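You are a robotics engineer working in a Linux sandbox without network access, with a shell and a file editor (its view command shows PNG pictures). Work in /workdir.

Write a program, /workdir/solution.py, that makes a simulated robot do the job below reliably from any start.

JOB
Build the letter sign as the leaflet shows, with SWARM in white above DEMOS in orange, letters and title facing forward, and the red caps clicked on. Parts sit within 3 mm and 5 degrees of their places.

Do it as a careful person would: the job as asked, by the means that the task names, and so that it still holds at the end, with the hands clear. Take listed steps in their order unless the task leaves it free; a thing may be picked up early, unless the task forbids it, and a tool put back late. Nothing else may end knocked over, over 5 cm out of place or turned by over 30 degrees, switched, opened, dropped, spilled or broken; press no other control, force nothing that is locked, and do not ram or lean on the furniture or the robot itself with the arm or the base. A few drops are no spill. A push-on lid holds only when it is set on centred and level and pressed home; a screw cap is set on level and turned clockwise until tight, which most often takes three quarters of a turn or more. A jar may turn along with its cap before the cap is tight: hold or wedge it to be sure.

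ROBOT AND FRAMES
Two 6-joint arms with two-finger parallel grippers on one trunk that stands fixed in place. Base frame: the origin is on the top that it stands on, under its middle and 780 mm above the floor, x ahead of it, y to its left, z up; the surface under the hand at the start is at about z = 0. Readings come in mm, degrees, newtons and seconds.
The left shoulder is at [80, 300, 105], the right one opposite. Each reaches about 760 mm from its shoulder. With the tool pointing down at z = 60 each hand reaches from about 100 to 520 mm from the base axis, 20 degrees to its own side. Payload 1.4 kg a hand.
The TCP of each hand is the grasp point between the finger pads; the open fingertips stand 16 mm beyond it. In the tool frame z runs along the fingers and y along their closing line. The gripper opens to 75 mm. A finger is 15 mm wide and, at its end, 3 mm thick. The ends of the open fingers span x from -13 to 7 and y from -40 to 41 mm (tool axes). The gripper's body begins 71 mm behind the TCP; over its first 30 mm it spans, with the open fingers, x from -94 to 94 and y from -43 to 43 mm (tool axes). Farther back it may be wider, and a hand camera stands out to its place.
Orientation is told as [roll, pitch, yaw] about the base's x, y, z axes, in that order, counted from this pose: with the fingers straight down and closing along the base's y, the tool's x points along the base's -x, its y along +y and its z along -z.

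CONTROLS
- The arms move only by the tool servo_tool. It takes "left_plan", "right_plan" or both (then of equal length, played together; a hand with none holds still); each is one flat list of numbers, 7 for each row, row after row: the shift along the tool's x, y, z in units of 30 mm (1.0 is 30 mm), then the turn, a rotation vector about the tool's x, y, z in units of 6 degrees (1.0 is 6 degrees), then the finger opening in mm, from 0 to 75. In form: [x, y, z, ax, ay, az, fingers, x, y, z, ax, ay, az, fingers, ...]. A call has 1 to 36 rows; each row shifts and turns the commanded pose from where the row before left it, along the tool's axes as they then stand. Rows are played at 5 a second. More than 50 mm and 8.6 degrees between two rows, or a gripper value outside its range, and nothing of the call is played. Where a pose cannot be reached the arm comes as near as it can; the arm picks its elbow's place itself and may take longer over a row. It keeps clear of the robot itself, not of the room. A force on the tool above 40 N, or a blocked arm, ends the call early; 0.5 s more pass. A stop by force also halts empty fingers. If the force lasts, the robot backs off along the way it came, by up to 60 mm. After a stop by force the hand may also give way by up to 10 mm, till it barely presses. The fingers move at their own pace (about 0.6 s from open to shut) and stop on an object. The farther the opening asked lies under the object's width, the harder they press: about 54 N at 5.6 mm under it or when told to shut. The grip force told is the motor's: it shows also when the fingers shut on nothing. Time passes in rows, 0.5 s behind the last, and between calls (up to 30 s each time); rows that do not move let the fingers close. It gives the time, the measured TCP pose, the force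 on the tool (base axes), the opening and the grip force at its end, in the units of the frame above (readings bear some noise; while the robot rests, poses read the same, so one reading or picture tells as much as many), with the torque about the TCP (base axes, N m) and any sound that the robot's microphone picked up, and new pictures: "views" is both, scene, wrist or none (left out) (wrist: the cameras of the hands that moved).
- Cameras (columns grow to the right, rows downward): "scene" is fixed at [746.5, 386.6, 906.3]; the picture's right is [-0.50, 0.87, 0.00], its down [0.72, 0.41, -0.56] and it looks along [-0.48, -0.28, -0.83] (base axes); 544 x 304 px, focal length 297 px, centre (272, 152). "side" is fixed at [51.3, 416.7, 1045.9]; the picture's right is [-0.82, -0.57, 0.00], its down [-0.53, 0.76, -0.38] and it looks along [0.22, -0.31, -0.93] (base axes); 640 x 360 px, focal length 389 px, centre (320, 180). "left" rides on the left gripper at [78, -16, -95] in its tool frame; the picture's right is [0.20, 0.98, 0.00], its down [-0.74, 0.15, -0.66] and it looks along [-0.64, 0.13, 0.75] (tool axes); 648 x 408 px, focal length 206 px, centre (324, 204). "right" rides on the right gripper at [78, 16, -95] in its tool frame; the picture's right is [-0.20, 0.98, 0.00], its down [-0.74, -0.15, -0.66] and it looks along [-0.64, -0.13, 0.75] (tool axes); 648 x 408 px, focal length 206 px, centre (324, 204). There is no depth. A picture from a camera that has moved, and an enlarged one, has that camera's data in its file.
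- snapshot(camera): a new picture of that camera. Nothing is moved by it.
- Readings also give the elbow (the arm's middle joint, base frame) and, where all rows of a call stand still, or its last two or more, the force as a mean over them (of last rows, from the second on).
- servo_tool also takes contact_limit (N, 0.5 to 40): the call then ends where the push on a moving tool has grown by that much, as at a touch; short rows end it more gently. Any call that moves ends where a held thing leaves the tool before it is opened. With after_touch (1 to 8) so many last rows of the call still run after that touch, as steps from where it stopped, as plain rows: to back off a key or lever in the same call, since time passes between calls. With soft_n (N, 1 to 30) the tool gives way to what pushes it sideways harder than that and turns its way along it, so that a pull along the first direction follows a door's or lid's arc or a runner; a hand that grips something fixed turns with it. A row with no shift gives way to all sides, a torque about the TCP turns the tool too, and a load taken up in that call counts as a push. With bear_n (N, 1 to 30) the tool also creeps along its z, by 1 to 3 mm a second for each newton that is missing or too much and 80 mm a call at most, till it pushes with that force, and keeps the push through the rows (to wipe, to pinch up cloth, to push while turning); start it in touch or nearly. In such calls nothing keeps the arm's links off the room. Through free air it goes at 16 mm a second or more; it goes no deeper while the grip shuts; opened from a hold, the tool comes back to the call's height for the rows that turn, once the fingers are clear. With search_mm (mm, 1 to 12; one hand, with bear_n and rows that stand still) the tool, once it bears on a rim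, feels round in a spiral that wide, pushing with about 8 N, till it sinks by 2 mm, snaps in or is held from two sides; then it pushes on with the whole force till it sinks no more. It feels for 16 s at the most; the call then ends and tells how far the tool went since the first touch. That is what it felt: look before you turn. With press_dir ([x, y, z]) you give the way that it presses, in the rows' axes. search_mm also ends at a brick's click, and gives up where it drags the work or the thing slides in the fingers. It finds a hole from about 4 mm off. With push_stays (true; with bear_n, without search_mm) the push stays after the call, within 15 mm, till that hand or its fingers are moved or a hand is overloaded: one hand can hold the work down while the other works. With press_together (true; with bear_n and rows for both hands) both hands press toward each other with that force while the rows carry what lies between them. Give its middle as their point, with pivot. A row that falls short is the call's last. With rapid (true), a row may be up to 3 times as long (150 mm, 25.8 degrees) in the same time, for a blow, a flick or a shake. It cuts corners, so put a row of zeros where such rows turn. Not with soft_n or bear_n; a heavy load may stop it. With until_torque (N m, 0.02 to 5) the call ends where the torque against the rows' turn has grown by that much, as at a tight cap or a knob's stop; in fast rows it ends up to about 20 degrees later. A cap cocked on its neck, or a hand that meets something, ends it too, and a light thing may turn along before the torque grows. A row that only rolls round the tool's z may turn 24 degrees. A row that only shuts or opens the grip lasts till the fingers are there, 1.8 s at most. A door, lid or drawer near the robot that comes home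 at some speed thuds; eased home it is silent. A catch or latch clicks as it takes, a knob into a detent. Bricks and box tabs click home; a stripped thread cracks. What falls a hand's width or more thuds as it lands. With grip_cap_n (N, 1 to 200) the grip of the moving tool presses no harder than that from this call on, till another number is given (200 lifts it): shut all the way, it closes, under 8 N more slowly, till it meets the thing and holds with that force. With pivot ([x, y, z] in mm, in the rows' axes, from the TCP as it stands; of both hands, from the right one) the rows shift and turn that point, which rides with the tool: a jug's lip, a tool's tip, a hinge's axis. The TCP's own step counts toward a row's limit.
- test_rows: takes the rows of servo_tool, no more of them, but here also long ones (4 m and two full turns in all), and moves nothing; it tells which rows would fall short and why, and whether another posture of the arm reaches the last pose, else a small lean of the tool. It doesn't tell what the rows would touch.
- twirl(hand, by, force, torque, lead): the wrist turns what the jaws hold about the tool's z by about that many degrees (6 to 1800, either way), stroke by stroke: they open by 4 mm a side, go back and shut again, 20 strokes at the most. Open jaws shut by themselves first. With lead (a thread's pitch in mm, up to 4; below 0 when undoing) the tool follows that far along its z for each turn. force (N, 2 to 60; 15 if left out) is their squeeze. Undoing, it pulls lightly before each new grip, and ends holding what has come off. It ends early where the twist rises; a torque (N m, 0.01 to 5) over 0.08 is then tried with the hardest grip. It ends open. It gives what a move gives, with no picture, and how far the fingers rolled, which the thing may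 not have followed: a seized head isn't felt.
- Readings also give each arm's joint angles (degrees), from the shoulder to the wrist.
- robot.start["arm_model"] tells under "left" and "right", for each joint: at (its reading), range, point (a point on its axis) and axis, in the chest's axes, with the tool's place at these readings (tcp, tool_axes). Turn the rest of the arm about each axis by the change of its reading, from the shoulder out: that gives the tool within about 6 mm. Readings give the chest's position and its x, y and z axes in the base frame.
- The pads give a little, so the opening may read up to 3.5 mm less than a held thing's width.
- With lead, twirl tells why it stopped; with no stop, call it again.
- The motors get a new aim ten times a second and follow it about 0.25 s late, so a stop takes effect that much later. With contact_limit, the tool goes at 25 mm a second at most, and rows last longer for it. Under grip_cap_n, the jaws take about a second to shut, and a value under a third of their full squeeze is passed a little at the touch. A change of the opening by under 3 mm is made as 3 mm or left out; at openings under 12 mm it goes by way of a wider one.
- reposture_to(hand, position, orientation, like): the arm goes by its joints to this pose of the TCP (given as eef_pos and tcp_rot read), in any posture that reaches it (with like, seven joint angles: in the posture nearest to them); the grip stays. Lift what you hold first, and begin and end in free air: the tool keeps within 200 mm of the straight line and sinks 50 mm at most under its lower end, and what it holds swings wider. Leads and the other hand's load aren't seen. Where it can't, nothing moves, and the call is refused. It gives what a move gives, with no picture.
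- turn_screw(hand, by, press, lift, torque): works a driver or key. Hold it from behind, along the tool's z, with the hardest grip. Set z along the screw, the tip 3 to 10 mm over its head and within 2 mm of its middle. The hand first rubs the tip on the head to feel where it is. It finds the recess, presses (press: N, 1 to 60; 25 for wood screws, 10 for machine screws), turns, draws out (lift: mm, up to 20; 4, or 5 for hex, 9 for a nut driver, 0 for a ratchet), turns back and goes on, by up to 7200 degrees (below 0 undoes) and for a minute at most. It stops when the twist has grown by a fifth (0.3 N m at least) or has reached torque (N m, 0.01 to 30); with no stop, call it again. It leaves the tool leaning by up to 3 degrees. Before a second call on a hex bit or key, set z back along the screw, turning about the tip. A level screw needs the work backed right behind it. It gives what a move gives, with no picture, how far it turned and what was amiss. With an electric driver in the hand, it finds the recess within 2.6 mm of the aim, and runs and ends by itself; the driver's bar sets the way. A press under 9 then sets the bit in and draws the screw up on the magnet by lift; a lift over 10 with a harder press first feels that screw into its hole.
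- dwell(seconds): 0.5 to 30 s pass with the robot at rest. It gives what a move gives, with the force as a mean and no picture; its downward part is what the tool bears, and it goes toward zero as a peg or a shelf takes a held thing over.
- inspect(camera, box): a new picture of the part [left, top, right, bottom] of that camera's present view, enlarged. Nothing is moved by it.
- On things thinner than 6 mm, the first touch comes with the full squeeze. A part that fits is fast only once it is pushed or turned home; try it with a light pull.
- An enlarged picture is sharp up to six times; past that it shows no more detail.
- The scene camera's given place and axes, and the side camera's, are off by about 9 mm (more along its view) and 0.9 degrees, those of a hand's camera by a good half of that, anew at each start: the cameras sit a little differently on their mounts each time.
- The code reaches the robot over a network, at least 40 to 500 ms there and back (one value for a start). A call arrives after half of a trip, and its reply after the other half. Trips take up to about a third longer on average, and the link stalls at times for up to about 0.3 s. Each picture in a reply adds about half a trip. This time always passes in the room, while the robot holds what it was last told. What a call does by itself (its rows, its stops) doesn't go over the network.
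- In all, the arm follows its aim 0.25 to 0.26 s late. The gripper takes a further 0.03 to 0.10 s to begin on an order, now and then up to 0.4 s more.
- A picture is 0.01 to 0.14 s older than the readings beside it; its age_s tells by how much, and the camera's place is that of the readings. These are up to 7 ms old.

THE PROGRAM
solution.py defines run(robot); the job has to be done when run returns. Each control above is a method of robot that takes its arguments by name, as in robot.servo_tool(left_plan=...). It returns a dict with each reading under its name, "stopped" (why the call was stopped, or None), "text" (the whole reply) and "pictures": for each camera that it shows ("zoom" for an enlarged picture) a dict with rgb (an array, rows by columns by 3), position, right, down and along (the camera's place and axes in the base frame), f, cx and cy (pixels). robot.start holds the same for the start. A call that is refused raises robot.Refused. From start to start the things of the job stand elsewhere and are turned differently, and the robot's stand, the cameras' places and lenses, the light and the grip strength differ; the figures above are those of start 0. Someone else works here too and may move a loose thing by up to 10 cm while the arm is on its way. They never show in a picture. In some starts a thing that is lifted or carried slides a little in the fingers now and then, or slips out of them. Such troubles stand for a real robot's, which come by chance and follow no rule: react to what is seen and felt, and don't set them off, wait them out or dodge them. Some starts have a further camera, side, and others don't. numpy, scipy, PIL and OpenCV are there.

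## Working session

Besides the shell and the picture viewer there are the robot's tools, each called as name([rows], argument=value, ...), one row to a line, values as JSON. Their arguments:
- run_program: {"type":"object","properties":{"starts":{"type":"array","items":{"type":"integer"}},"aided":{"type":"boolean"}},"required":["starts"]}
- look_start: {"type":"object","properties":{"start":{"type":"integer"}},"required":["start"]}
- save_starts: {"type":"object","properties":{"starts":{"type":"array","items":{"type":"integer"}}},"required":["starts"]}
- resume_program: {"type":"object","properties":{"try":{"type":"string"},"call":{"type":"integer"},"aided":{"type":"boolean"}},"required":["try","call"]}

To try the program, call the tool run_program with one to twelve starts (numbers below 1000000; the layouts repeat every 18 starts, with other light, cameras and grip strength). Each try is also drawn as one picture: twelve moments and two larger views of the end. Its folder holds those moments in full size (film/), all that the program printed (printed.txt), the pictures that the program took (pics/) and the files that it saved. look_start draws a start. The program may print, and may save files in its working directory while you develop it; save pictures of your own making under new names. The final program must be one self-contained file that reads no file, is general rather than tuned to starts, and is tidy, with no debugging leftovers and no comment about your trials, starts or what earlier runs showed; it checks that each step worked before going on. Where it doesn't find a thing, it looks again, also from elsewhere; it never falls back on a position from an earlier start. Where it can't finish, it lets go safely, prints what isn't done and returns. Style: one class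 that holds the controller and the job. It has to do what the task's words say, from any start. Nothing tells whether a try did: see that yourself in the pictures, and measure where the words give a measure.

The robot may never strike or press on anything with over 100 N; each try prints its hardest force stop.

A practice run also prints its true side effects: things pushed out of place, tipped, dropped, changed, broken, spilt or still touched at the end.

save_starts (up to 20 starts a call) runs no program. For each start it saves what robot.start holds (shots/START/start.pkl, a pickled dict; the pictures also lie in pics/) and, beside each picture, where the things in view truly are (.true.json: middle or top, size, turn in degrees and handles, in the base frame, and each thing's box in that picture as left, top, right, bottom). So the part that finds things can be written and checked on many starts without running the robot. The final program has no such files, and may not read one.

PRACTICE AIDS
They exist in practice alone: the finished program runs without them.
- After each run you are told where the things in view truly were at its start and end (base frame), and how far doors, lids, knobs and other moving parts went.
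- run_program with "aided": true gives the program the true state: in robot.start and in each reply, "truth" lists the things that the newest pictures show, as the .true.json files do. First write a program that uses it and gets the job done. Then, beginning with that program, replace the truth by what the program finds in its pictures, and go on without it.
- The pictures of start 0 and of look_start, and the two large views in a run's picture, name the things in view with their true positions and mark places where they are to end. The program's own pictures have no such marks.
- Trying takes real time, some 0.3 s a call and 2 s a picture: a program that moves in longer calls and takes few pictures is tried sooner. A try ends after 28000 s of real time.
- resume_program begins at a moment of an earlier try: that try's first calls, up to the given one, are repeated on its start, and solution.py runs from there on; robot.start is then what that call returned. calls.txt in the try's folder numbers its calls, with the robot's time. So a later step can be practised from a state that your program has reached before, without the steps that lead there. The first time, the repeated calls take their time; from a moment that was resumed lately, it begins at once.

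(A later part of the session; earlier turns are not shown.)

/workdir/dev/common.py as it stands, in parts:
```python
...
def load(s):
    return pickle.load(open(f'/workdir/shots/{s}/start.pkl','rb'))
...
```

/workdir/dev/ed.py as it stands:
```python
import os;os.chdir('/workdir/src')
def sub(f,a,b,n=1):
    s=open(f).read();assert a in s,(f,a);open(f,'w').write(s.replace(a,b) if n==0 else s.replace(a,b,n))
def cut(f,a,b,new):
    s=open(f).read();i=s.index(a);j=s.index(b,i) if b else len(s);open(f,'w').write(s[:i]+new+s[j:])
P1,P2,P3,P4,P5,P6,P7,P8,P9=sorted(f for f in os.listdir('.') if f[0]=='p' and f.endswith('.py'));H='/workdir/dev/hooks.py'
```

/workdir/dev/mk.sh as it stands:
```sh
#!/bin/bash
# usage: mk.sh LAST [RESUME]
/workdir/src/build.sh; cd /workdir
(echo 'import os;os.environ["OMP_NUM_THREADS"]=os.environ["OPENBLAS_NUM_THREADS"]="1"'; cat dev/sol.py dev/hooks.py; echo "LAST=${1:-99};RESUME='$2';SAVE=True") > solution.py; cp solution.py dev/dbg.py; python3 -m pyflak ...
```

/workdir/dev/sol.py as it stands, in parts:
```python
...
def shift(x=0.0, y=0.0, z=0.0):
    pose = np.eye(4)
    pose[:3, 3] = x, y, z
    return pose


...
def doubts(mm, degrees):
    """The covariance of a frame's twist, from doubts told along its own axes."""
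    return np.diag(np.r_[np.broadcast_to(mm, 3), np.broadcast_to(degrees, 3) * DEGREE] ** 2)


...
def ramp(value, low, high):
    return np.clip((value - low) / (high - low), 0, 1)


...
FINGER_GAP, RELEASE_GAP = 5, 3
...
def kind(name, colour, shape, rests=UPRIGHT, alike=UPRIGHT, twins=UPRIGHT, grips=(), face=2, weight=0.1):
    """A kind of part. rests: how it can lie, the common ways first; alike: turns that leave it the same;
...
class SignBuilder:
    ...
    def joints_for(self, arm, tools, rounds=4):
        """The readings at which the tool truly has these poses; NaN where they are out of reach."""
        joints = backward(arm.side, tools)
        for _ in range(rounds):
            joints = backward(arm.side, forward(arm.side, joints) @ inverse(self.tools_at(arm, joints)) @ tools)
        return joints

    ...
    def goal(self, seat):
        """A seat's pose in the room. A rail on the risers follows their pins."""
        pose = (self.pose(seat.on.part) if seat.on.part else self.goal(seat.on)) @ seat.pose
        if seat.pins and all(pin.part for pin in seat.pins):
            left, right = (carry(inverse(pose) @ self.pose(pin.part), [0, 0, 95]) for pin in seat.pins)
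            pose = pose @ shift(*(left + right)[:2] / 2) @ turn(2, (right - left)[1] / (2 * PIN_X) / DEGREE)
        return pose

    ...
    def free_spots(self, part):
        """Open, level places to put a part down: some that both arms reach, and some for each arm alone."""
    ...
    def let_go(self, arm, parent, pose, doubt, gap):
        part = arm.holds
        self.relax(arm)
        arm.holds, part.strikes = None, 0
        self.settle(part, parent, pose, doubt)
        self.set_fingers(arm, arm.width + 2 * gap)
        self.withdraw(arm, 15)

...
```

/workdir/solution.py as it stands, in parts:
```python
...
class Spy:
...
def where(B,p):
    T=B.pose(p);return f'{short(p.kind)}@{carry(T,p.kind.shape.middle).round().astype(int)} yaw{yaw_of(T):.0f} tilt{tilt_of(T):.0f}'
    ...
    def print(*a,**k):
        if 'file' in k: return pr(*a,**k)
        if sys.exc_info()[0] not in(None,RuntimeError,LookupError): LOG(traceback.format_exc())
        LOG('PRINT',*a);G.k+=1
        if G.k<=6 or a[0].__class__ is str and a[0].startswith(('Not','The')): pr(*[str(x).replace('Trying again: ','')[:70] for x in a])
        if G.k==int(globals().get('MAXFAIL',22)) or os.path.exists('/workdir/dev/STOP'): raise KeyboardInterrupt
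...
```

```bash
cd /workdir; cp -r src src_047; cp dev/sol.py solution.py; python3 -m py_compile solution.py && echo compiled; md5sum solution.py; wc solution.py; grep -n "open(\|pickle\|imwrite\|truth\|LAST\|RESUME\|print(" solution.py; awk 'length>135' solution.py | wc -l; diff <(cat src_043/p*.py) <(cat src/p*.py); python3 - <<'E'
import ast,re
s=open('/workdir/solution.py').read();t=ast.parse(s)
names=[n.name for n in ast.walk(t) if isinstance(n,ast.FunctionDef)]+[x.id for n in t.body if isinstance(n,ast.Assign) for y in n.targets for x in ast.walk(y) if isinstance(x,ast.Name)]
print('unused:',[n for n in names if len(re.findall(r'\b'+n+r'\b',s))<2])
E
grep -n -i "snap" runs/046_start108/calls.txt | head -3; sed -n 250,253p runs/046_start108/calls.txt | cut -c1-200
```

```text
compiled
e637e4774f7102883936478aff4b5ca3  solution.py
  2111  14078 116383 solution.py
2043:                print(f"The {seat.name} has to be put in again.")
2077:            print(f"Trying again: {error}")
2107:        print("Not done: " + ", ".join(undone) if undone else "The sign is built.")
6
469a470
> CAP_END = np.vstack([circle(13), circle(5)]) @ np.eye(2, 3)
804a806,821
> def hollowness(view, pose, others):
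>     """How clearly a view shows a dark hole where a cap at this pose has it: below 0 for a shut end, 0 if hidden."""
>     points = carry(pose, CAP_END)
>     if unit(pose[:3, 3] - view.pose[:3, 3]) @ pose[:3, 2] < 0.3 or not in_sight(view, points, others).all():
>         return 0
>     rim, bore = np.log(sample(view.image, pixels(view, carry(inverse(view.pose), points)))[:, 0] + 10).reshape(2, -1)
>     return ramp(np.median(rim) - np.percentile(bore, 25), 0.1, 0.4) - 0.5
> 
> 
> def markings(view, kind, pose, others):
>     """What a view adds to the merit of a pose by the title's print, or takes from it by a cap's ends."""
>     if kind is CAP:
>         return 40 * (min(0, hollowness(view, pose, others)) - max(0, hollowness(view, pose @ CAP.twins[1], others)))
>     return 200 * legibility(view, pose, others) if kind is TITLE else 0
> 
> 
815d831
<     printed = sum(legibility(view, found.pose, others) for view in views) if kind is TITLE else 0
817c833
<                   merit=(support - 0.4).sum() + 200 * printed)
---
>                   merit=(support - 0.4).sum() + sum(markings(view, kind, found.pose, others) for view in views))
1201a1218,1221
>     def likeliest(self, views, kinds, poses, others):
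>         return max((judge(views, kind, pose, self.resting_doubt(kind, pose, 1.5), others)
>                     for kind in kinds for pose in poses), key=lambda find: find.merit)
> 
1208,1210c1228,1230
<         poses = self.cap_poses(pose) if part.kind is CAP else [pose, *twins]
<         best = max((judge(views, kind, twin, self.resting_doubt(kind, twin, 1.5), others)
<                     for kind in kinds for twin in poses), key=lambda find: find.merit)
---
>         best = self.likeliest(views, kinds, self.cap_poses(pose) if part.kind is CAP else [pose, *twins], others)
>         if part.kind is CAP:
>             best = self.likeliest(views, kinds, self.cap_poses(best.pose), others)
1224c1244
<         return [pose, there, there @ CAP.rests[2], *(there @ turn(2, np.arange(0, 360, 30)) @ CAP.rests[1])]
---
>         return [pose, pose @ CAP.twins[1], there, there @ CAP.rests[2], *(there @ turn(2, np.arange(0, 360, 30)) @ CAP.rests[1])]
1653c1673
<         costs[at] += np.where(room > 2.5 - self.leeway / 3, 3 * ramp(room, 12, 2.5) ** 2, np.inf)
---
>         costs[at] += np.where(room > 2.5 - self.leeway / 3, 3 * ramp(room, 12, 2.5) ** 2 + 8 * ramp(abs(joints[0, :, 0]), 90, 115), np.inf)
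1688c1708,1709
<             rests.append(max(kind.rests, key=lambda rest: rest[2, :3] @ self.pose(part)[2, :3]))
---
>             matches = np.array(kind.rests)[:, 2, :3] @ (self.pose(part) @ kind.alike)[:, 2, :3].T
>             rests.append(kind.rests[np.argmax(matches.max(1) + matches[:, 0] / 100)])
1892c1913,1914
<         pose, part.sure = shift(*error[:2]) @ place.rest, abs(error[2]) < 4 and place.cost < 200 and not self.has_slid(part)
---
>         pose, suspect = shift(*error[:2]) @ place.rest, part.kind is CAP or part.strikes or self.has_slid(part)
>         part.sure = abs(error[2]) < 4 and place.cost < 200 and not suspect
unused: ['run', '__init__']
250 334.9 s servo_tool
251 335.7 s servo_tool
252 337.2 s servo_tool
253 338.5 s servo_tool
```

```bash
cd /workdir; awk 'length>132 {print FILENAME":"FNR": "$0}' src/p*.py
```

```text
src/p2_shapes.py:184:              grips=[(1, 14, (0, 0, 21), 7, 0), (0, 58, (0, 0, 18), 2, 1), (0, 58, (0, 0, 11), 1, 1.5), (0, 58, (0, 0, 21), -1.5, 2)])
src/p2_shapes.py:186:              turn(0, [0, 90]), turn(2, np.arange(0, 360, 90)), weight=0.4, grips=[(0, 24, (0, 0, 53), 5, 0), (0, 24, (0, 0, 27), 5, 2)])
src/p4_search.py:65:                                                      0.55, 0.9), np.ones((5, 5))) for angle in np.arange(8, dtype="f4") * np.pi / 4])
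src/p4_search.py:166:     worth *= ~covered[spots[..., 1], spots[..., 0]] * ramp(rays[..., 2] / distance, 0.37, 0.6) * ramp(rays[..., 2] / distance, 1.05, 0.93)
src/p6_find.py:341:         return [part for part in self.parts if part.parent is None and (part.kind is kind if kind else part.kind not in (BOARD, BASE))]
src/p7_motion.py:27:             boxes += [(self.site @ shift(sign * (self.half_width + 100)), (100, 900, 900)), (foot, (40, 105, 4)), (foot, (44, 44, 140))]
src/p8_plan.py:19:         joints = self.joints_for(arm, np.array([tools[at], shift(z=seat.depth + 14 if seat else 20) @ tools[at], tools[at] @ shift(z=-30)]), 1)
src/p8_plan.py:21:         costs[at] += np.where(room > 2.5 - self.leeway / 3, 3 * ramp(room, 12, 2.5) ** 2 + 8 * ramp(abs(joints[0, :, 0]), 90, 115), np.inf)
src/p8_plan.py:144:         tools = np.array([shift(*spot) @ yaw @ DOWN for spot in self.free_spots(arm.holds) for yaw in turn(2, np.arange(0, 360, 30))])
src/p9_job.py:178:         self.let_go(arm, seat.on.part, self.goal(seat), doubts([0.5, 0.5, 0.2], [0.3, 15 / part.kind.shape.radius, 30 / part.kind.shape.radius]), RELEASE_GAP)
src/p9_job.py:198:         guesses = [(pose, 0.5)] + [(pose @ twin, 0.5) for twin in twins] + [(shift(z=seat.depth * i / 2) @ pose, 3) for i in range(3)]
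```

```bash
cd /workdir/dev; cat > e_.py <<'E'
from ed import *
sub(P2,'''(0, 58, (0, 0, 18), 2, 1), (0, 58, (0, 0, 11), 1, 1.5), (0, 58''','''(0, 58, (0, 0, 18), 2, 1), (0, 58, (0, 0, 11), 1, 1.5),
                    (0, 58''')
sub(P2,'''weight=0.4, grips=[''','''weight=0.4,
             grips=[''')
sub(P4,'''0.55, 0.9), np.ones((5, 5))) for angle in''','''0.55, 0.9), np.ones((5, 5)))
                          for angle in''')
sub(P4,'''    worth *= ~covered[spots[..., 1], spots[..., 0]] * ramp(rays[..., 2] / distance, 0.37, 0.6) * ramp(rays[..., 2] / distance, 1.05, 0.93)
''','''    steepness = rays[..., 2] / distance
    worth *= ~covered[spots[..., 1], spots[..., 0]] * ramp(steepness, 0.37, 0.6) * ramp(steepness, 1.05, 0.93)
''')
sub(P6,'''        return [part for part in self.parts if part.parent is None and (part.kind is kind''','''        return [part for part in self.parts
                if part.parent is None and (part.kind is kind''')
sub(P7,'''(100, 900, 900)), (foot, (40, 105, 4))''','''(100, 900, 900)),
                      (foot, (40, 105, 4))''')
sub(P8,'''        joints = self.joints_for(arm, np.array([tools[at], shift(z=seat.depth + 14 if seat else 20) @ tools[at], tools[at] @ shift(z=-30)]), 1)
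''','''        lifted, drawn_back = shift(z=seat.depth + 14 if seat else 20) @ tools[at], tools[at] @ shift(z=-30)
        joints = self.joints_for(arm, np.array([tools[at], lifted, drawn_back]), 1)
''')
sub(P8,'''        costs[at] += np.where(room > 2.5 - self.leeway / 3, 3 * ramp(room, 12, 2.5) ** 2 + 8 * ramp(abs(joints[0, :, 0]), 90, 115), np.inf)
''','''        strain = 3 * ramp(room, 12, 2.5) ** 2 + 8 * ramp(abs(joints[0, :, 0]), 90, 115)
        costs[at] += np.where(room > 2.5 - self.leeway / 3, strain, np.inf)
''')
sub(P8,'''for spot in self.free_spots(arm.holds) for yaw in''','''for spot in self.free_spots(arm.holds)
                          for yaw in''')
sub(P9,'''        self.let_go(arm, seat.on.part, self.goal(seat), doubts([0.5, 0.5, 0.2], [0.3, 15 / part.kind.shape.radius, 30 / part.kind.shape.radius]), RELEASE_GAP)
''','''        doubt = doubts([0.5, 0.5, 0.2], [0.3, 15 / part.kind.shape.radius, 30 / part.kind.shape.radius])
        self.let_go(arm, seat.on.part, self.goal(seat), doubt, RELEASE_GAP)
''')
sub(P9,'''for twin in twins] + [(shift(z=seat.depth * i / 2) @ pose, 3) for i in range(3)]
''','''for twin in twins]
        guesses += [(shift(z=seat.depth * i / 2) @ pose, 3) for i in range(3)]
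''')
E
python3 e_.py; ./mk.sh 99; cd ..; cp dev/sol.py solution.py; rm -rf src_047; cp -r src src_047; python3 -c "import solution" && echo imports; md5sum solution.py; diff <(cat src_046/p*.py) <(cat src/p*.py) | grep '^>' ; tail -3 solution.py; cd dev; timeout 200 python3 t21.py 3
```

```text
imports
b152147b83877f6626fba4bb233eed8f  solution.py
>              grips=[(1, 14, (0, 0, 21), 7, 0), (0, 58, (0, 0, 18), 2, 1), (0, 58, (0, 0, 11), 1, 1.5),
>                     (0, 58, (0, 0, 21), -1.5, 2)])
>              turn(0, [0, 90]), turn(2, np.arange(0, 360, 90)), weight=0.4,
>              grips=[(0, 24, (0, 0, 53), 5, 0), (0, 24, (0, 0, 27), 5, 2)])
>                                                      0.55, 0.9), np.ones((5, 5)))
>                           for angle in np.arange(8, dtype="f4") * np.pi / 4])
>     steepness = rays[..., 2] / distance
>     worth *= ~covered[spots[..., 1], spots[..., 0]] * ramp(steepness, 0.37, 0.6) * ramp(steepness, 1.05, 0.93)
>         return [part for part in self.parts
>                 if part.parent is None and (part.kind is kind if kind else part.kind not in (BOARD, BASE))]
>             boxes += [(self.site @ shift(sign * (self.half_width + 100)), (100, 900, 900)),
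>                       (foot, (40, 105, 4)), (foot, (44, 44, 140))]
>         lifted, drawn_back = shift(z=seat.depth + 14 if seat else 20) @ tools[at], tools[at] @ shift(z=-30)
>         joints = self.joints_for(arm, np.array([tools[at], lifted, drawn_back]), 1)
>         strain = 3 * ramp(room, 12, 2.5) ** 2 + 8 * ramp(abs(joints[0, :, 0]), 90, 115)
>         costs[at] += np.where(room > 2.5 - self.leeway / 3, strain, np.inf)
>             matches = np.array(kind.rests)[:, 2, :3] @ (self.pose(part) @ kind.alike)[:, 2, :3].T
>             rests.append(kind.rests[np.argmax(matches.max(1) + matches[:, 0] / 100)])
>         tools = np.array([shift(*spot) @ yaw @ DOWN for spot in self.free_spots(arm.holds)
>                           for yaw in turn(2, np.arange(0, 360, 30))])
>         doubt = doubts([0.5, 0.5, 0.2], [0.3, 15 / part.kind.shape.radius, 30 / part.kind.shape.radius])
>         self.let_go(arm, seat.on.part, self.goal(seat), doubt, RELEASE_GAP)
>         guesses = [(pose, 0.5)] + [(pose @ twin, 0.5) for twin in twins]
>         guesses += [(shift(z=seat.depth * i / 2) @ pose, 3) for i in range(3)]

def run(robot):
    SignBuilder(robot).build()
3 20s  | arches 54 iters mean 8.0 hard []
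```

run_program(starts=[126,127,128,129,130,131,132,133,134])

```text
start 126: the program ran to its end; ended at 1286 s after 851 calls; force stops 0; side effects: none; picture: runs/047_start126/film.png
truly, at the start (base frame, mm): sign base middle [281.0, 132.0, 28.0], turned -90.0 degrees; title block middle [247.0, -113.0, 20.0], turned -90.0 degrees; letter rail middle [394.0, 132.0, 14.0], turned -90.0 degrees; letter rail middle [463.0, 132.0, 14.0], turned -90.0 degrees; square riser middle [457.0, -118.0, 55.0], turned -90.0 degrees; square riser middle [457.0, -193.0, 55.0], turned -90.0 degrees; sign letter s middle [168.0, -85.0, 12.0], turned -111.0 degrees; sign letter w middle [317.0, 462.0, 32.0], turned -90.0 degrees; sign letter a middle [407.0, -166.0, 32.0], turned -72.0 degrees; sign letter r middle [230.0, 396.0, 32.0], turned -128.0 degrees; sign letter m middle [382.0, 462.0, 32.0], turned -90.0 degrees; sign letter d middle [297.0, 370.0, 32.0], turned -94.0 degrees; sign letter e middle [214.0, -208.0, 32.0], turned -26.0 degrees; sign letter m middle [251.0, 472.0, 32.0], turned 56.0 degrees; sign letter o middle [322.0, -154.0, 32.0], turned -113.0 degrees; sign letter s middle [408.0, 364.0, 32.0], turned -4.0 degrees
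truly, at the end (base frame, mm): sign base middle [281.0, 132.0, 28.0], turned -90.0 degrees; title block middle [231.0, 132.0, 26.0], turned -90.0 degrees; letter rail middle [319.0, 132.0, 90.0], turned -90.0 degrees; letter rail middle [263.0, 132.0, 30.0], turned -90.0 degrees; square riser middle [319.0, -29.0, 61.0], turned 0.0 degrees; square riser middle [319.0, 293.0, 61.0], turned 90.0 degrees; sign letter s middle [319.0, 248.0, 116.0], turned -90.0 degrees; sign letter w middle [319.0, 190.0, 116.0], turned -90.0 degrees; sign letter a middle [320.0, 132.0, 116.0], turned -90.0 degrees; sign letter r middle [319.0, 74.0, 116.0], turned -90.0 degrees; sign letter m middle [319.0, 16.0, 116.0], turned 90.0 degrees; sign letter d middle [263.0, 249.0, 56.0], turned -90.0 degrees; sign letter e middle [263.0, 191.0, 56.0], turned -90.0 degrees; sign letter m middle [263.0, 133.0, 56.0], turned -90.0 degrees; sign letter o middle [263.0, 74.0, 56.0], turned -90.0 degrees; sign letter s middle [263.0, 16.0, 56.0], turned -90.0 degrees
The sign is built.

start 127: the program ran to its end; ended at 1027 s after 688 calls; force stops 0; side effects: none; picture: runs/047_start127/film.png
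truly, at the start (base frame, mm): sign base middle [281.0, 182.0, 28.0], turned -90.0 degrees; title block middle [208.0, -53.0, 20.0], turned -162.0 degrees; letter rail middle [394.0, 182.0, 14.0], turned -90.0 degrees; letter rail middle [463.0, 182.0, 14.0], turned -90.0 degrees; square riser middle [457.0, -68.0, 55.0], turned -90.0 degrees; square riser middle [457.0, -143.0, 55.0], turned -90.0 degrees; sign letter s middle [291.0, -97.0, 32.0], turned 65.0 degrees; sign letter w middle [317.0, 512.0, 32.0], turned -90.0 degrees; sign letter a middle [419.0, -91.0, 32.0], turned -89.0 degrees; sign letter r middle [252.0, 427.0, 32.0], turned -90.0 degrees; sign letter m middle [396.0, 503.0, 32.0], turned -124.0 degrees; sign letter d middle [317.0, 427.0, 32.0], turned -90.0 degrees; sign letter e middle [215.0, -149.0, 32.0], turned 33.0 degrees; sign letter m middle [252.0, 512.0, 32.0], turned -90.0 degrees; sign letter o middle [373.0, -139.0, 32.0], turned -113.0 degrees; sign letter s middle [382.0, 427.0, 32.0], turned -90.0 degrees
truly, at the end (base frame, mm): sign base middle [281.0, 182.0, 28.0], turned -90.0 degrees; title block middle [231.0, 182.0, 26.0], turned -90.0 degrees; letter rail middle [319.0, 181.0, 90.0], turned 90.0 degrees; letter rail middle [263.0, 182.0, 30.0], turned -90.0 degrees; square riser middle [319.0, 21.0, 61.0], turned -90.0 degrees; square riser middle [319.0, 343.0, 61.0], turned 180.0 degrees; sign letter s middle [319.0, 297.0, 116.0], turned -90.0 degrees; sign letter w middle [319.0, 239.0, 116.0], turned -90.0 degrees; sign letter a middle [319.0, 181.0, 116.0], turned -90.0 degrees; sign letter r middle [319.0, 123.0, 116.0], turned -90.0 degrees; sign letter m middle [319.0, 65.0, 116.0], turned 91.0 degrees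; sign letter d middle [262.0, 297.0, 56.0], turned -90.0 degrees; sign letter e middle [263.0, 240.0, 56.0], turned -91.0 degrees; sign letter m middle [263.0, 182.0, 56.0], turned 90.0 degrees; sign letter o middle [263.0, 123.0, 56.0], turned -91.0 degrees; sign letter s middle [263.0, 66.0, 56.0], turned -90.0 degrees
The sign is built.

start 128: the program ran to its end; ended at 1067 s after 697 calls; force stops 0; side effects: none; picture: runs/047_start128/film.png
truly, at the start (base frame, mm): sign base middle [226.0, 71.0, 28.0], turned -108.0 degrees; title block middle [217.0, -163.0, 20.0], turned 116.0 degrees; letter rail middle [394.0, 82.0, 14.0], turned -90.0 degrees; letter rail middle [463.0, 82.0, 14.0], turned -90.0 degrees; square riser middle [457.0, -168.0, 55.0], turned -90.0 degrees; square riser middle [457.0, -243.0, 55.0], turned -90.0 degrees; sign letter s middle [312.0, -163.0, 32.0], turned -90.0 degrees; sign letter w middle [326.0, 395.0, 32.0], turned -1.0 degrees; sign letter a middle [373.0, -240.0, 32.0], turned 50.0 degrees; sign letter r middle [225.0, 315.0, 32.0], turned -157.0 degrees; sign letter m middle [382.0, 412.0, 32.0], turned -90.0 degrees; sign letter d middle [328.0, 315.0, 32.0], turned 103.0 degrees; sign letter e middle [388.0, -144.0, 32.0], turned -51.0 degrees; sign letter m middle [231.0, 378.0, 32.0], turned -81.0 degrees; sign letter o middle [317.0, -248.0, 32.0], turned -90.0 degrees; sign letter s middle [421.0, 332.0, 32.0], turned -114.0 degrees
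truly, at the end (base frame, mm): sign base middle [226.0, 71.0, 28.0], turned -108.0 degrees; title block middle [179.0, 86.0, 26.0], turned -108.0 degrees; letter rail middle [262.0, 59.0, 90.0], turned -108.0 degrees; letter rail middle [208.0, 76.0, 30.0], turned -108.0 degrees; square riser middle [213.0, -94.0, 61.0], turned 162.0 degrees; square riser middle [311.0, 212.0, 61.0], turned -107.0 degrees; sign letter s middle [298.0, 170.0, 116.0], turned -108.0 degrees; sign letter w middle [280.0, 114.0, 116.0], turned 72.0 degrees; sign letter a middle [263.0, 60.0, 116.0], turned 72.0 degrees; sign letter r middle [245.0, 4.0, 116.0], turned -108.0 degrees; sign letter m middle [226.0, -51.0, 116.0], turned 72.0 degrees; sign letter d middle [244.0, 187.0, 56.0], turned -107.0 degrees; sign letter e middle [226.0, 131.0, 56.0], turned -108.0 degrees; sign letter m middle [208.0, 76.0, 56.0], turned -108.0 degrees; sign letter o middle [190.0, 21.0, 56.0], turned -108.0 degrees; sign letter s middle [173.0, -34.0, 56.0], turned -108.0 degrees
The sign is built.

start 129: the program ran to its end; ended at 915 s after 729 calls; force stops 0; side effects: none; picture: runs/047_start129/film.png
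truly, at the start (base frame, mm): sign base middle [281.0, 82.0, 28.0], turned -90.0 degrees; title block middle [214.0, -131.0, 20.0], turned 25.0 degrees; letter rail middle [394.0, 82.0, 14.0], turned -90.0 degrees; letter rail middle [463.0, 82.0, 14.0], turned -90.0 degrees; square riser middle [457.0, -168.0, 55.0], turned -90.0 degrees; square riser middle [457.0, -243.0, 55.0], turned -90.0 degrees; sign letter s middle [254.0, -193.0, 32.0], turned -170.0 degrees; sign letter w middle [317.0, 412.0, 32.0], turned -90.0 degrees; sign letter a middle [340.0, -218.0, 32.0], turned -134.0 degrees; sign letter r middle [252.0, 327.0, 32.0], turned -90.0 degrees; sign letter m middle [382.0, 412.0, 32.0], turned -90.0 degrees; sign letter d middle [317.0, 327.0, 32.0], turned -90.0 degrees; sign letter e middle [252.0, -253.0, 32.0], turned -90.0 degrees; sign letter m middle [217.0, 401.0, 32.0], turned -137.0 degrees; sign letter o middle [401.0, -245.0, 32.0], turned -97.0 degrees; sign letter s middle [382.0, 327.0, 32.0], turned -90.0 degrees
truly, at the end (base frame, mm): sign base middle [281.0, 82.0, 28.0], turned -90.0 degrees; title block middle [231.0, 82.0, 26.0], turned -90.0 degrees; letter rail middle [318.0, 82.0, 90.0], turned -90.0 degrees; letter rail middle [263.0, 82.0, 30.0], turned -90.0 degrees; square riser middle [319.0, 243.0, 61.0], turned 0.0 degrees; square riser middle [319.0, -79.0, 61.0], turned -90.0 degrees; sign letter s middle [318.0, 197.0, 116.0], turned -90.0 degrees; sign letter w middle [318.0, 139.0, 116.0], turned -90.0 degrees; sign letter a middle [319.0, 81.0, 116.0], turned -90.0 degrees; sign letter r middle [319.0, 24.0, 116.0], turned -90.0 degrees; sign letter m middle [318.0, -34.0, 116.0], turned 90.0 degrees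; sign letter d middle [262.0, 197.0, 56.0], turned -90.0 degrees; sign letter e middle [263.0, 139.0, 56.0], turned -90.0 degrees; sign letter m middle [263.0, 81.0, 56.0], turned 90.0 degrees; sign letter o middle [262.0, 23.0, 56.0], turned -90.0 degrees; sign letter s middle [263.0, -34.0, 56.0], turned -90.0 degrees
Trying again: the rail slipped out of the fingers
The sign is built.

start 130: the program ran to its end; ended at 845 s after 714 calls; force stops 0; side effects: none; picture: runs/047_start130/film.png
truly, at the start (base frame, mm): sign base middle [252.0, 154.0, 28.0], turned -96.0 degrees; title block middle [372.0, -177.0, 20.0], turned 178.0 degrees; letter rail middle [394.0, 132.0, 14.0], turned -90.0 degrees; letter rail middle [463.0, 132.0, 14.0], turned -90.0 degrees; square riser middle [457.0, -118.0, 55.0], turned -90.0 degrees; square riser middle [457.0, -193.0, 55.0], turned -90.0 degrees; sign letter s middle [297.0, -133.0, 32.0], turned -86.0 degrees; sign letter w middle [317.0, 462.0, 32.0], turned -90.0 degrees; sign letter a middle [382.0, -118.0, 32.0], turned -90.0 degrees; sign letter r middle [252.0, 377.0, 32.0], turned -90.0 degrees; sign letter m middle [383.0, 450.0, 32.0], turned -45.0 degrees; sign letter d middle [301.0, 381.0, 32.0], turned -72.0 degrees; sign letter e middle [231.0, -104.0, 32.0], turned 133.0 degrees; sign letter m middle [227.0, 463.0, 32.0], turned -157.0 degrees; sign letter o middle [317.0, -198.0, 32.0], turned -90.0 degrees; sign letter s middle [382.0, 377.0, 32.0], turned -90.0 degrees
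truly, at the end (base frame, mm): sign base middle [252.0, 154.0, 28.0], turned -96.0 degrees; title block middle [203.0, 160.0, 26.0], turned -96.0 degrees; letter rail middle [289.0, 149.0, 90.0], turned -96.0 degrees; letter rail middle [234.0, 156.0, 30.0], turned 84.0 degrees; square riser middle [272.0, -10.0, 61.0], turned -96.0 degrees; square riser middle [307.0, 310.0, 61.0], turned 83.0 degrees; sign letter s middle [302.0, 264.0, 116.0], turned -96.0 degrees; sign letter w middle [296.0, 207.0, 116.0], turned -96.0 degrees; sign letter a middle [289.0, 149.0, 116.0], turned -96.0 degrees; sign letter r middle [283.0, 92.0, 116.0], turned -96.0 degrees; sign letter m middle [277.0, 34.0, 116.0], turned -96.0 degrees; sign letter d middle [246.0, 271.0, 56.0], turned -96.0 degrees; sign letter e middle [240.0, 213.0, 56.0], turned -96.0 degrees; sign letter m middle [234.0, 156.0, 56.0], turned 84.0 degrees; sign letter o middle [227.0, 98.0, 56.0], turned -96.0 degrees; sign letter s middle [221.0, 41.0, 56.0], turned -96.0 degrees
Trying again: the cap is not where it was
The sign is built.

start 131: the program ran to its end; ended at 1101 s after 871 calls; force stops 0; side effects: none; picture: runs/047_start131/film.png
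truly, at the start (base frame, mm): sign base middle [221.0, 152.0, 28.0], turned -97.0 degrees; title block middle [190.0, -133.0, 20.0], turned -27.0 degrees; letter rail middle [339.0, 131.0, 14.0], turned -90.0 degrees; letter rail middle [408.0, 131.0, 14.0], turned -90.0 degrees; square riser middle [401.0, -119.0, 55.0], turned -90.0 degrees; square riser middle [400.0, -194.0, 55.0], turned -90.0 degrees; sign letter s middle [335.0, -176.0, 32.0], turned -99.0 degrees; sign letter w middle [265.0, 462.0, 32.0], turned -90.0 degrees; sign letter a middle [321.0, -89.0, 32.0], turned -23.0 degrees; sign letter r middle [199.0, 377.0, 32.0], turned -90.0 degrees; sign letter m middle [330.0, 462.0, 32.0], turned -90.0 degrees; sign letter d middle [146.0, 413.0, 30.0], turned -123.0 degrees; sign letter e middle [196.0, -76.0, 32.0], turned 9.0 degrees; sign letter m middle [278.0, 391.0, 32.0], turned -98.0 degrees; sign letter o middle [260.0, -198.0, 32.0], turned -90.0 degrees; sign letter s middle [352.0, 348.0, 32.0], turned -29.0 degrees
truly, at the end (base frame, mm): sign base middle [221.0, 152.0, 28.0], turned -97.0 degrees; title block middle [171.0, 158.0, 26.0], turned -97.0 degrees; letter rail middle [259.0, 148.0, 90.0], turned 83.0 degrees; letter rail middle [203.0, 155.0, 30.0], turned -97.0 degrees; square riser middle [279.0, 307.0, 61.0], turned 83.0 degrees; square riser middle [239.0, -12.0, 61.0], turned -97.0 degrees; sign letter s middle [273.0, 263.0, 116.0], turned -97.0 degrees; sign letter w middle [266.0, 205.0, 116.0], turned -97.0 degrees; sign letter a middle [259.0, 148.0, 116.0], turned -97.0 degrees; sign letter r middle [252.0, 91.0, 116.0], turned -97.0 degrees; sign letter m middle [244.0, 32.0, 116.0], turned 83.0 degrees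; sign letter d middle [217.0, 270.0, 56.0], turned -97.0 degrees; sign letter e middle [210.0, 213.0, 56.0], turned -97.0 degrees; sign letter m middle [203.0, 155.0, 56.0], turned 83.0 degrees; sign letter o middle [196.0, 98.0, 56.0], turned -97.0 degrees; sign letter s middle [188.0, 39.0, 56.0], turned -97.0 degrees
Trying again: the white M has slid in the fingers
Trying again: the orange S has slid in the fingers
The sign is built.

start 132: the program ran to its end; ended at 955 s after 785 calls; force stops 0; side effects: none; picture: runs/047_start132/film.png
truly, at the start (base frame, mm): sign base middle [226.0, 9.0, 27.0], turned 95.0 degrees; title block middle [217.0, -259.0, 20.0], turned -16.0 degrees; letter rail middle [394.0, -18.0, 14.0], turned -90.0 degrees; letter rail middle [463.0, -18.0, 14.0], turned -90.0 degrees; square riser middle [457.0, -268.0, 55.0], turned -90.0 degrees; square riser middle [457.0, -343.0, 55.0], turned -90.0 degrees; sign letter s middle [312.0, -263.0, 32.0], turned -90.0 degrees; sign letter w middle [334.0, 306.0, 32.0], turned 75.0 degrees; sign letter a middle [371.0, -307.0, 32.0], turned -169.0 degrees; sign letter r middle [236.0, 252.0, 32.0], turned -28.0 degrees; sign letter m middle [382.0, 312.0, 32.0], turned -90.0 degrees; sign letter d middle [298.0, 231.0, 32.0], turned -86.0 degrees; sign letter e middle [203.0, -334.0, 30.0], turned -44.0 degrees; sign letter m middle [228.0, 315.0, 32.0], turned 77.0 degrees; sign letter o middle [284.0, -349.0, 32.0], turned -159.0 degrees; sign letter s middle [367.0, 211.0, 32.0], turned -34.0 degrees
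truly, at the end (base frame, mm): sign base middle [226.0, 9.0, 27.0], turned 95.0 degrees; title block middle [275.0, 13.0, 27.0], turned 95.0 degrees; letter rail middle [184.0, 5.0, 87.0], turned -85.0 degrees; letter rail middle [244.0, 10.0, 30.0], turned -85.0 degrees; square riser middle [200.0, -155.0, 58.0], turned 95.0 degrees; square riser middle [172.0, 166.0, 57.0], turned 5.0 degrees; sign letter s middle [193.0, -110.0, 113.0], turned 95.0 degrees; sign letter w middle [188.0, -53.0, 113.0], turned 95.0 degrees; sign letter a middle [183.0, 5.0, 112.0], turned -85.0 degrees; sign letter r middle [178.0, 63.0, 112.0], turned 95.0 degrees; sign letter m middle [173.0, 120.0, 112.0], turned -85.0 degrees; sign letter d middle [252.0, -105.0, 56.0], turned 95.0 degrees; sign letter e middle [247.0, -48.0, 56.0], turned 95.0 degrees; sign letter m middle [242.0, 10.0, 55.0], turned 95.0 degrees; sign letter o middle [237.0, 68.0, 55.0], turned -85.0 degrees; sign letter s middle [231.0, 126.0, 55.0], turned 95.0 degrees
Trying again: the white M has slid in the fingers
The sign is built.

start 133: the program ran to its end; ended at 1015 s after 714 calls; force stops 0; side effects: none; picture: runs/047_start133/film.png
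truly, at the start (base frame, mm): sign base middle [281.0, 82.0, 28.0], turned -90.0 degrees; title block middle [440.0, -204.0, 20.0], turned 7.0 degrees; letter rail middle [394.0, 82.0, 14.0], turned -90.0 degrees; letter rail middle [463.0, 82.0, 14.0], turned -90.0 degrees; square riser middle [457.0, -168.0, 55.0], turned -90.0 degrees; square riser middle [457.0, -243.0, 55.0], turned -90.0 degrees; sign letter s middle [367.0, -159.0, 32.0], turned -163.0 degrees; sign letter w middle [317.0, 412.0, 32.0], turned -90.0 degrees; sign letter a middle [309.0, -237.0, 32.0], turned 145.0 degrees; sign letter r middle [253.0, 313.0, 32.0], turned 32.0 degrees; sign letter m middle [375.0, 393.0, 32.0], turned -68.0 degrees; sign letter d middle [317.0, 327.0, 32.0], turned -90.0 degrees; sign letter e middle [232.0, -242.0, 32.0], turned 116.0 degrees; sign letter m middle [226.0, 377.0, 32.0], turned 35.0 degrees; sign letter o middle [390.0, -254.0, 32.0], turned 167.0 degrees; sign letter s middle [382.0, 327.0, 32.0], turned -90.0 degrees
truly, at the end (base frame, mm): sign base middle [281.0, 82.0, 28.0], turned -90.0 degrees; title block middle [231.0, 82.0, 26.0], turned -90.0 degrees; letter rail middle [319.0, 82.0, 90.0], turned -90.0 degrees; letter rail middle [263.0, 81.0, 30.0], turned -90.0 degrees; square riser middle [319.0, -79.0, 61.0], turned 90.0 degrees; square riser middle [319.0, 243.0, 61.0], turned -90.0 degrees; sign letter s middle [319.0, 198.0, 116.0], turned -90.0 degrees; sign letter w middle [319.0, 139.0, 116.0], turned -90.0 degrees; sign letter a middle [319.0, 81.0, 116.0], turned -90.0 degrees; sign letter m middle [319.0, -34.0, 116.0], turned -90.0 degrees; sign letter d middle [262.0, 197.0, 56.0], turned -90.0 degrees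; sign letter e middle [262.0, 139.0, 56.0], turned -90.0 degrees; sign letter m middle [263.0, 82.0, 56.0], turned -90.0 degrees; sign letter o middle [262.0, 23.0, 56.0], turned -90.0 degrees; sign letter s middle [262.0, -34.0, 56.0], turned -90.0 degrees; locking cap middle [263.0, -79.0, 48.0], turned 66.0 degrees
The sign is built.

start 134: the program ran to its end; ended at 1307 s after 787 calls; force stops 0; side effects: none; picture: runs/047_start134/film.png
truly, at the start (base frame, mm): sign base middle [275.0, -12.0, 28.0], turned -90.0 degrees; title block middle [386.0, -345.0, 20.0], turned -118.0 degrees; letter rail middle [388.0, -13.0, 14.0], turned -90.0 degrees; letter rail middle [457.0, -13.0, 14.0], turned -90.0 degrees; square riser middle [448.0, -263.0, 55.0], turned -90.0 degrees; square riser middle [448.0, -338.0, 55.0], turned -90.0 degrees; sign letter s middle [307.0, -225.0, 32.0], turned -4.0 degrees; sign letter w middle [286.0, 301.0, 32.0], turned 10.0 degrees; sign letter a middle [456.0, -220.0, 32.0], turned 172.0 degrees; sign letter r middle [248.0, 233.0, 32.0], turned -90.0 degrees; sign letter m middle [393.0, 304.0, 32.0], turned 138.0 degrees; sign letter d middle [313.0, 233.0, 32.0], turned -90.0 degrees; sign letter e middle [260.0, -338.0, 32.0], turned 111.0 degrees; sign letter m middle [227.0, 316.0, 32.0], turned 108.0 degrees; sign letter o middle [289.0, -282.0, 32.0], turned 174.0 degrees; sign letter s middle [378.0, 232.0, 32.0], turned -90.0 degrees
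truly, at the end (base frame, mm): sign base middle [275.0, -12.0, 28.0], turned -91.0 degrees; title block middle [225.0, -12.0, 26.0], turned -91.0 degrees; letter rail middle [313.0, -12.0, 90.0], turned -90.0 degrees; letter rail middle [256.0, -12.0, 30.0], turned -91.0 degrees; square riser middle [311.0, -173.0, 61.0], turned 179.0 degrees; square riser middle [314.0, 149.0, 61.0], turned 180.0 degrees; sign letter s middle [314.0, 105.0, 116.0], turned -90.0 degrees; sign letter w middle [313.0, 47.0, 116.0], turned -90.0 degrees; sign letter a middle [312.0, -12.0, 116.0], turned -90.0 degrees; sign letter r middle [312.0, -70.0, 116.0], turned -90.0 degrees; sign letter m middle [312.0, -127.0, 116.0], turned 89.0 degrees; sign letter d middle [257.0, 105.0, 56.0], turned -91.0 degrees; sign letter e middle [257.0, 46.0, 56.0], turned -90.0 degrees; sign letter m middle [256.0, -11.0, 56.0], turned 89.0 degrees; sign letter o middle [256.0, -70.0, 56.0], turned -91.0 degrees; sign letter s middle [255.0, -127.0, 56.0], turned -90.0 degrees
The sign is built.
```

```bash
cd /workdir; md5sum solution.py; cat > dev/fin.py <<'E'
import sys,glob,json,cv2,numpy as np
# for each run: the two late wide views that show the most red and the most orange
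tiles=[]
for run in sys.argv[1:]:
    fs=sorted(glob.glob(f'/workdir/runs/{run}/pics/*zoom*.png'),key=lambda f:int(f.split('/')[-1].split('_')[0]))[-60:]
    c=[]
    for f in fs:
        if json.load(open(f[:-4]+'.json'))['f']>230: continue
        im=cv2.imread(f);b,g,r=[im[...,i].astype(float)+10 for i in range(3)]
        red=((r/g>2.6)&(abs(np.log(g/b))<0.35)&(r>70)).astype('u1');n,_,st,_=cv2.connectedComponentsWithStats(red)
        big=np.sort(st[1:,4])[::-1][:4];c.append((np.log1p(big[big>12]).sum(),f,im))
    c=sorted(c[-9:],key=lambda x:-x[0])[:2]
    for _,f,im in c:
        im=im.copy();cv2.putText(im,run[4:]+' '+f.split('/')[-1][:4],(4,16),0,.6,(0,255,0),2);tiles.append(cv2.resize(im,(486,306),interpolation=cv2.INTER_AREA))
while len(tiles)%4: tiles.append(tiles[0]*0)
cv2.imwrite('/workdir/v/a.png',np.vstack([np.hstack(tiles[i:i+4]) for i in range(0,len(tiles),4)]))
E
python3 dev/fin.py $(ls runs | grep ^047_); for r in runs/047_*; do echo $r; cat $r/printed.txt; done
```

```text
b152147b83877f6626fba4bb233eed8f  solution.py
runs/047_start126
The sign is built.
runs/047_start127
The sign is built.
runs/047_start128
The sign is built.
runs/047_start129
Trying again: the rail slipped out of the fingers
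The sign is built.
runs/047_start130
Trying again: the cap is not where it was
The sign is built.
runs/047_start131
Trying again: the white M has slid in the fingers
Trying again: the orange S has slid in the fingers
The sign is built.
runs/047_start132
Trying again: the white M has slid in the fingers
The sign is built.
runs/047_start133
The sign is built.
runs/047_start134
The sign is built.
```

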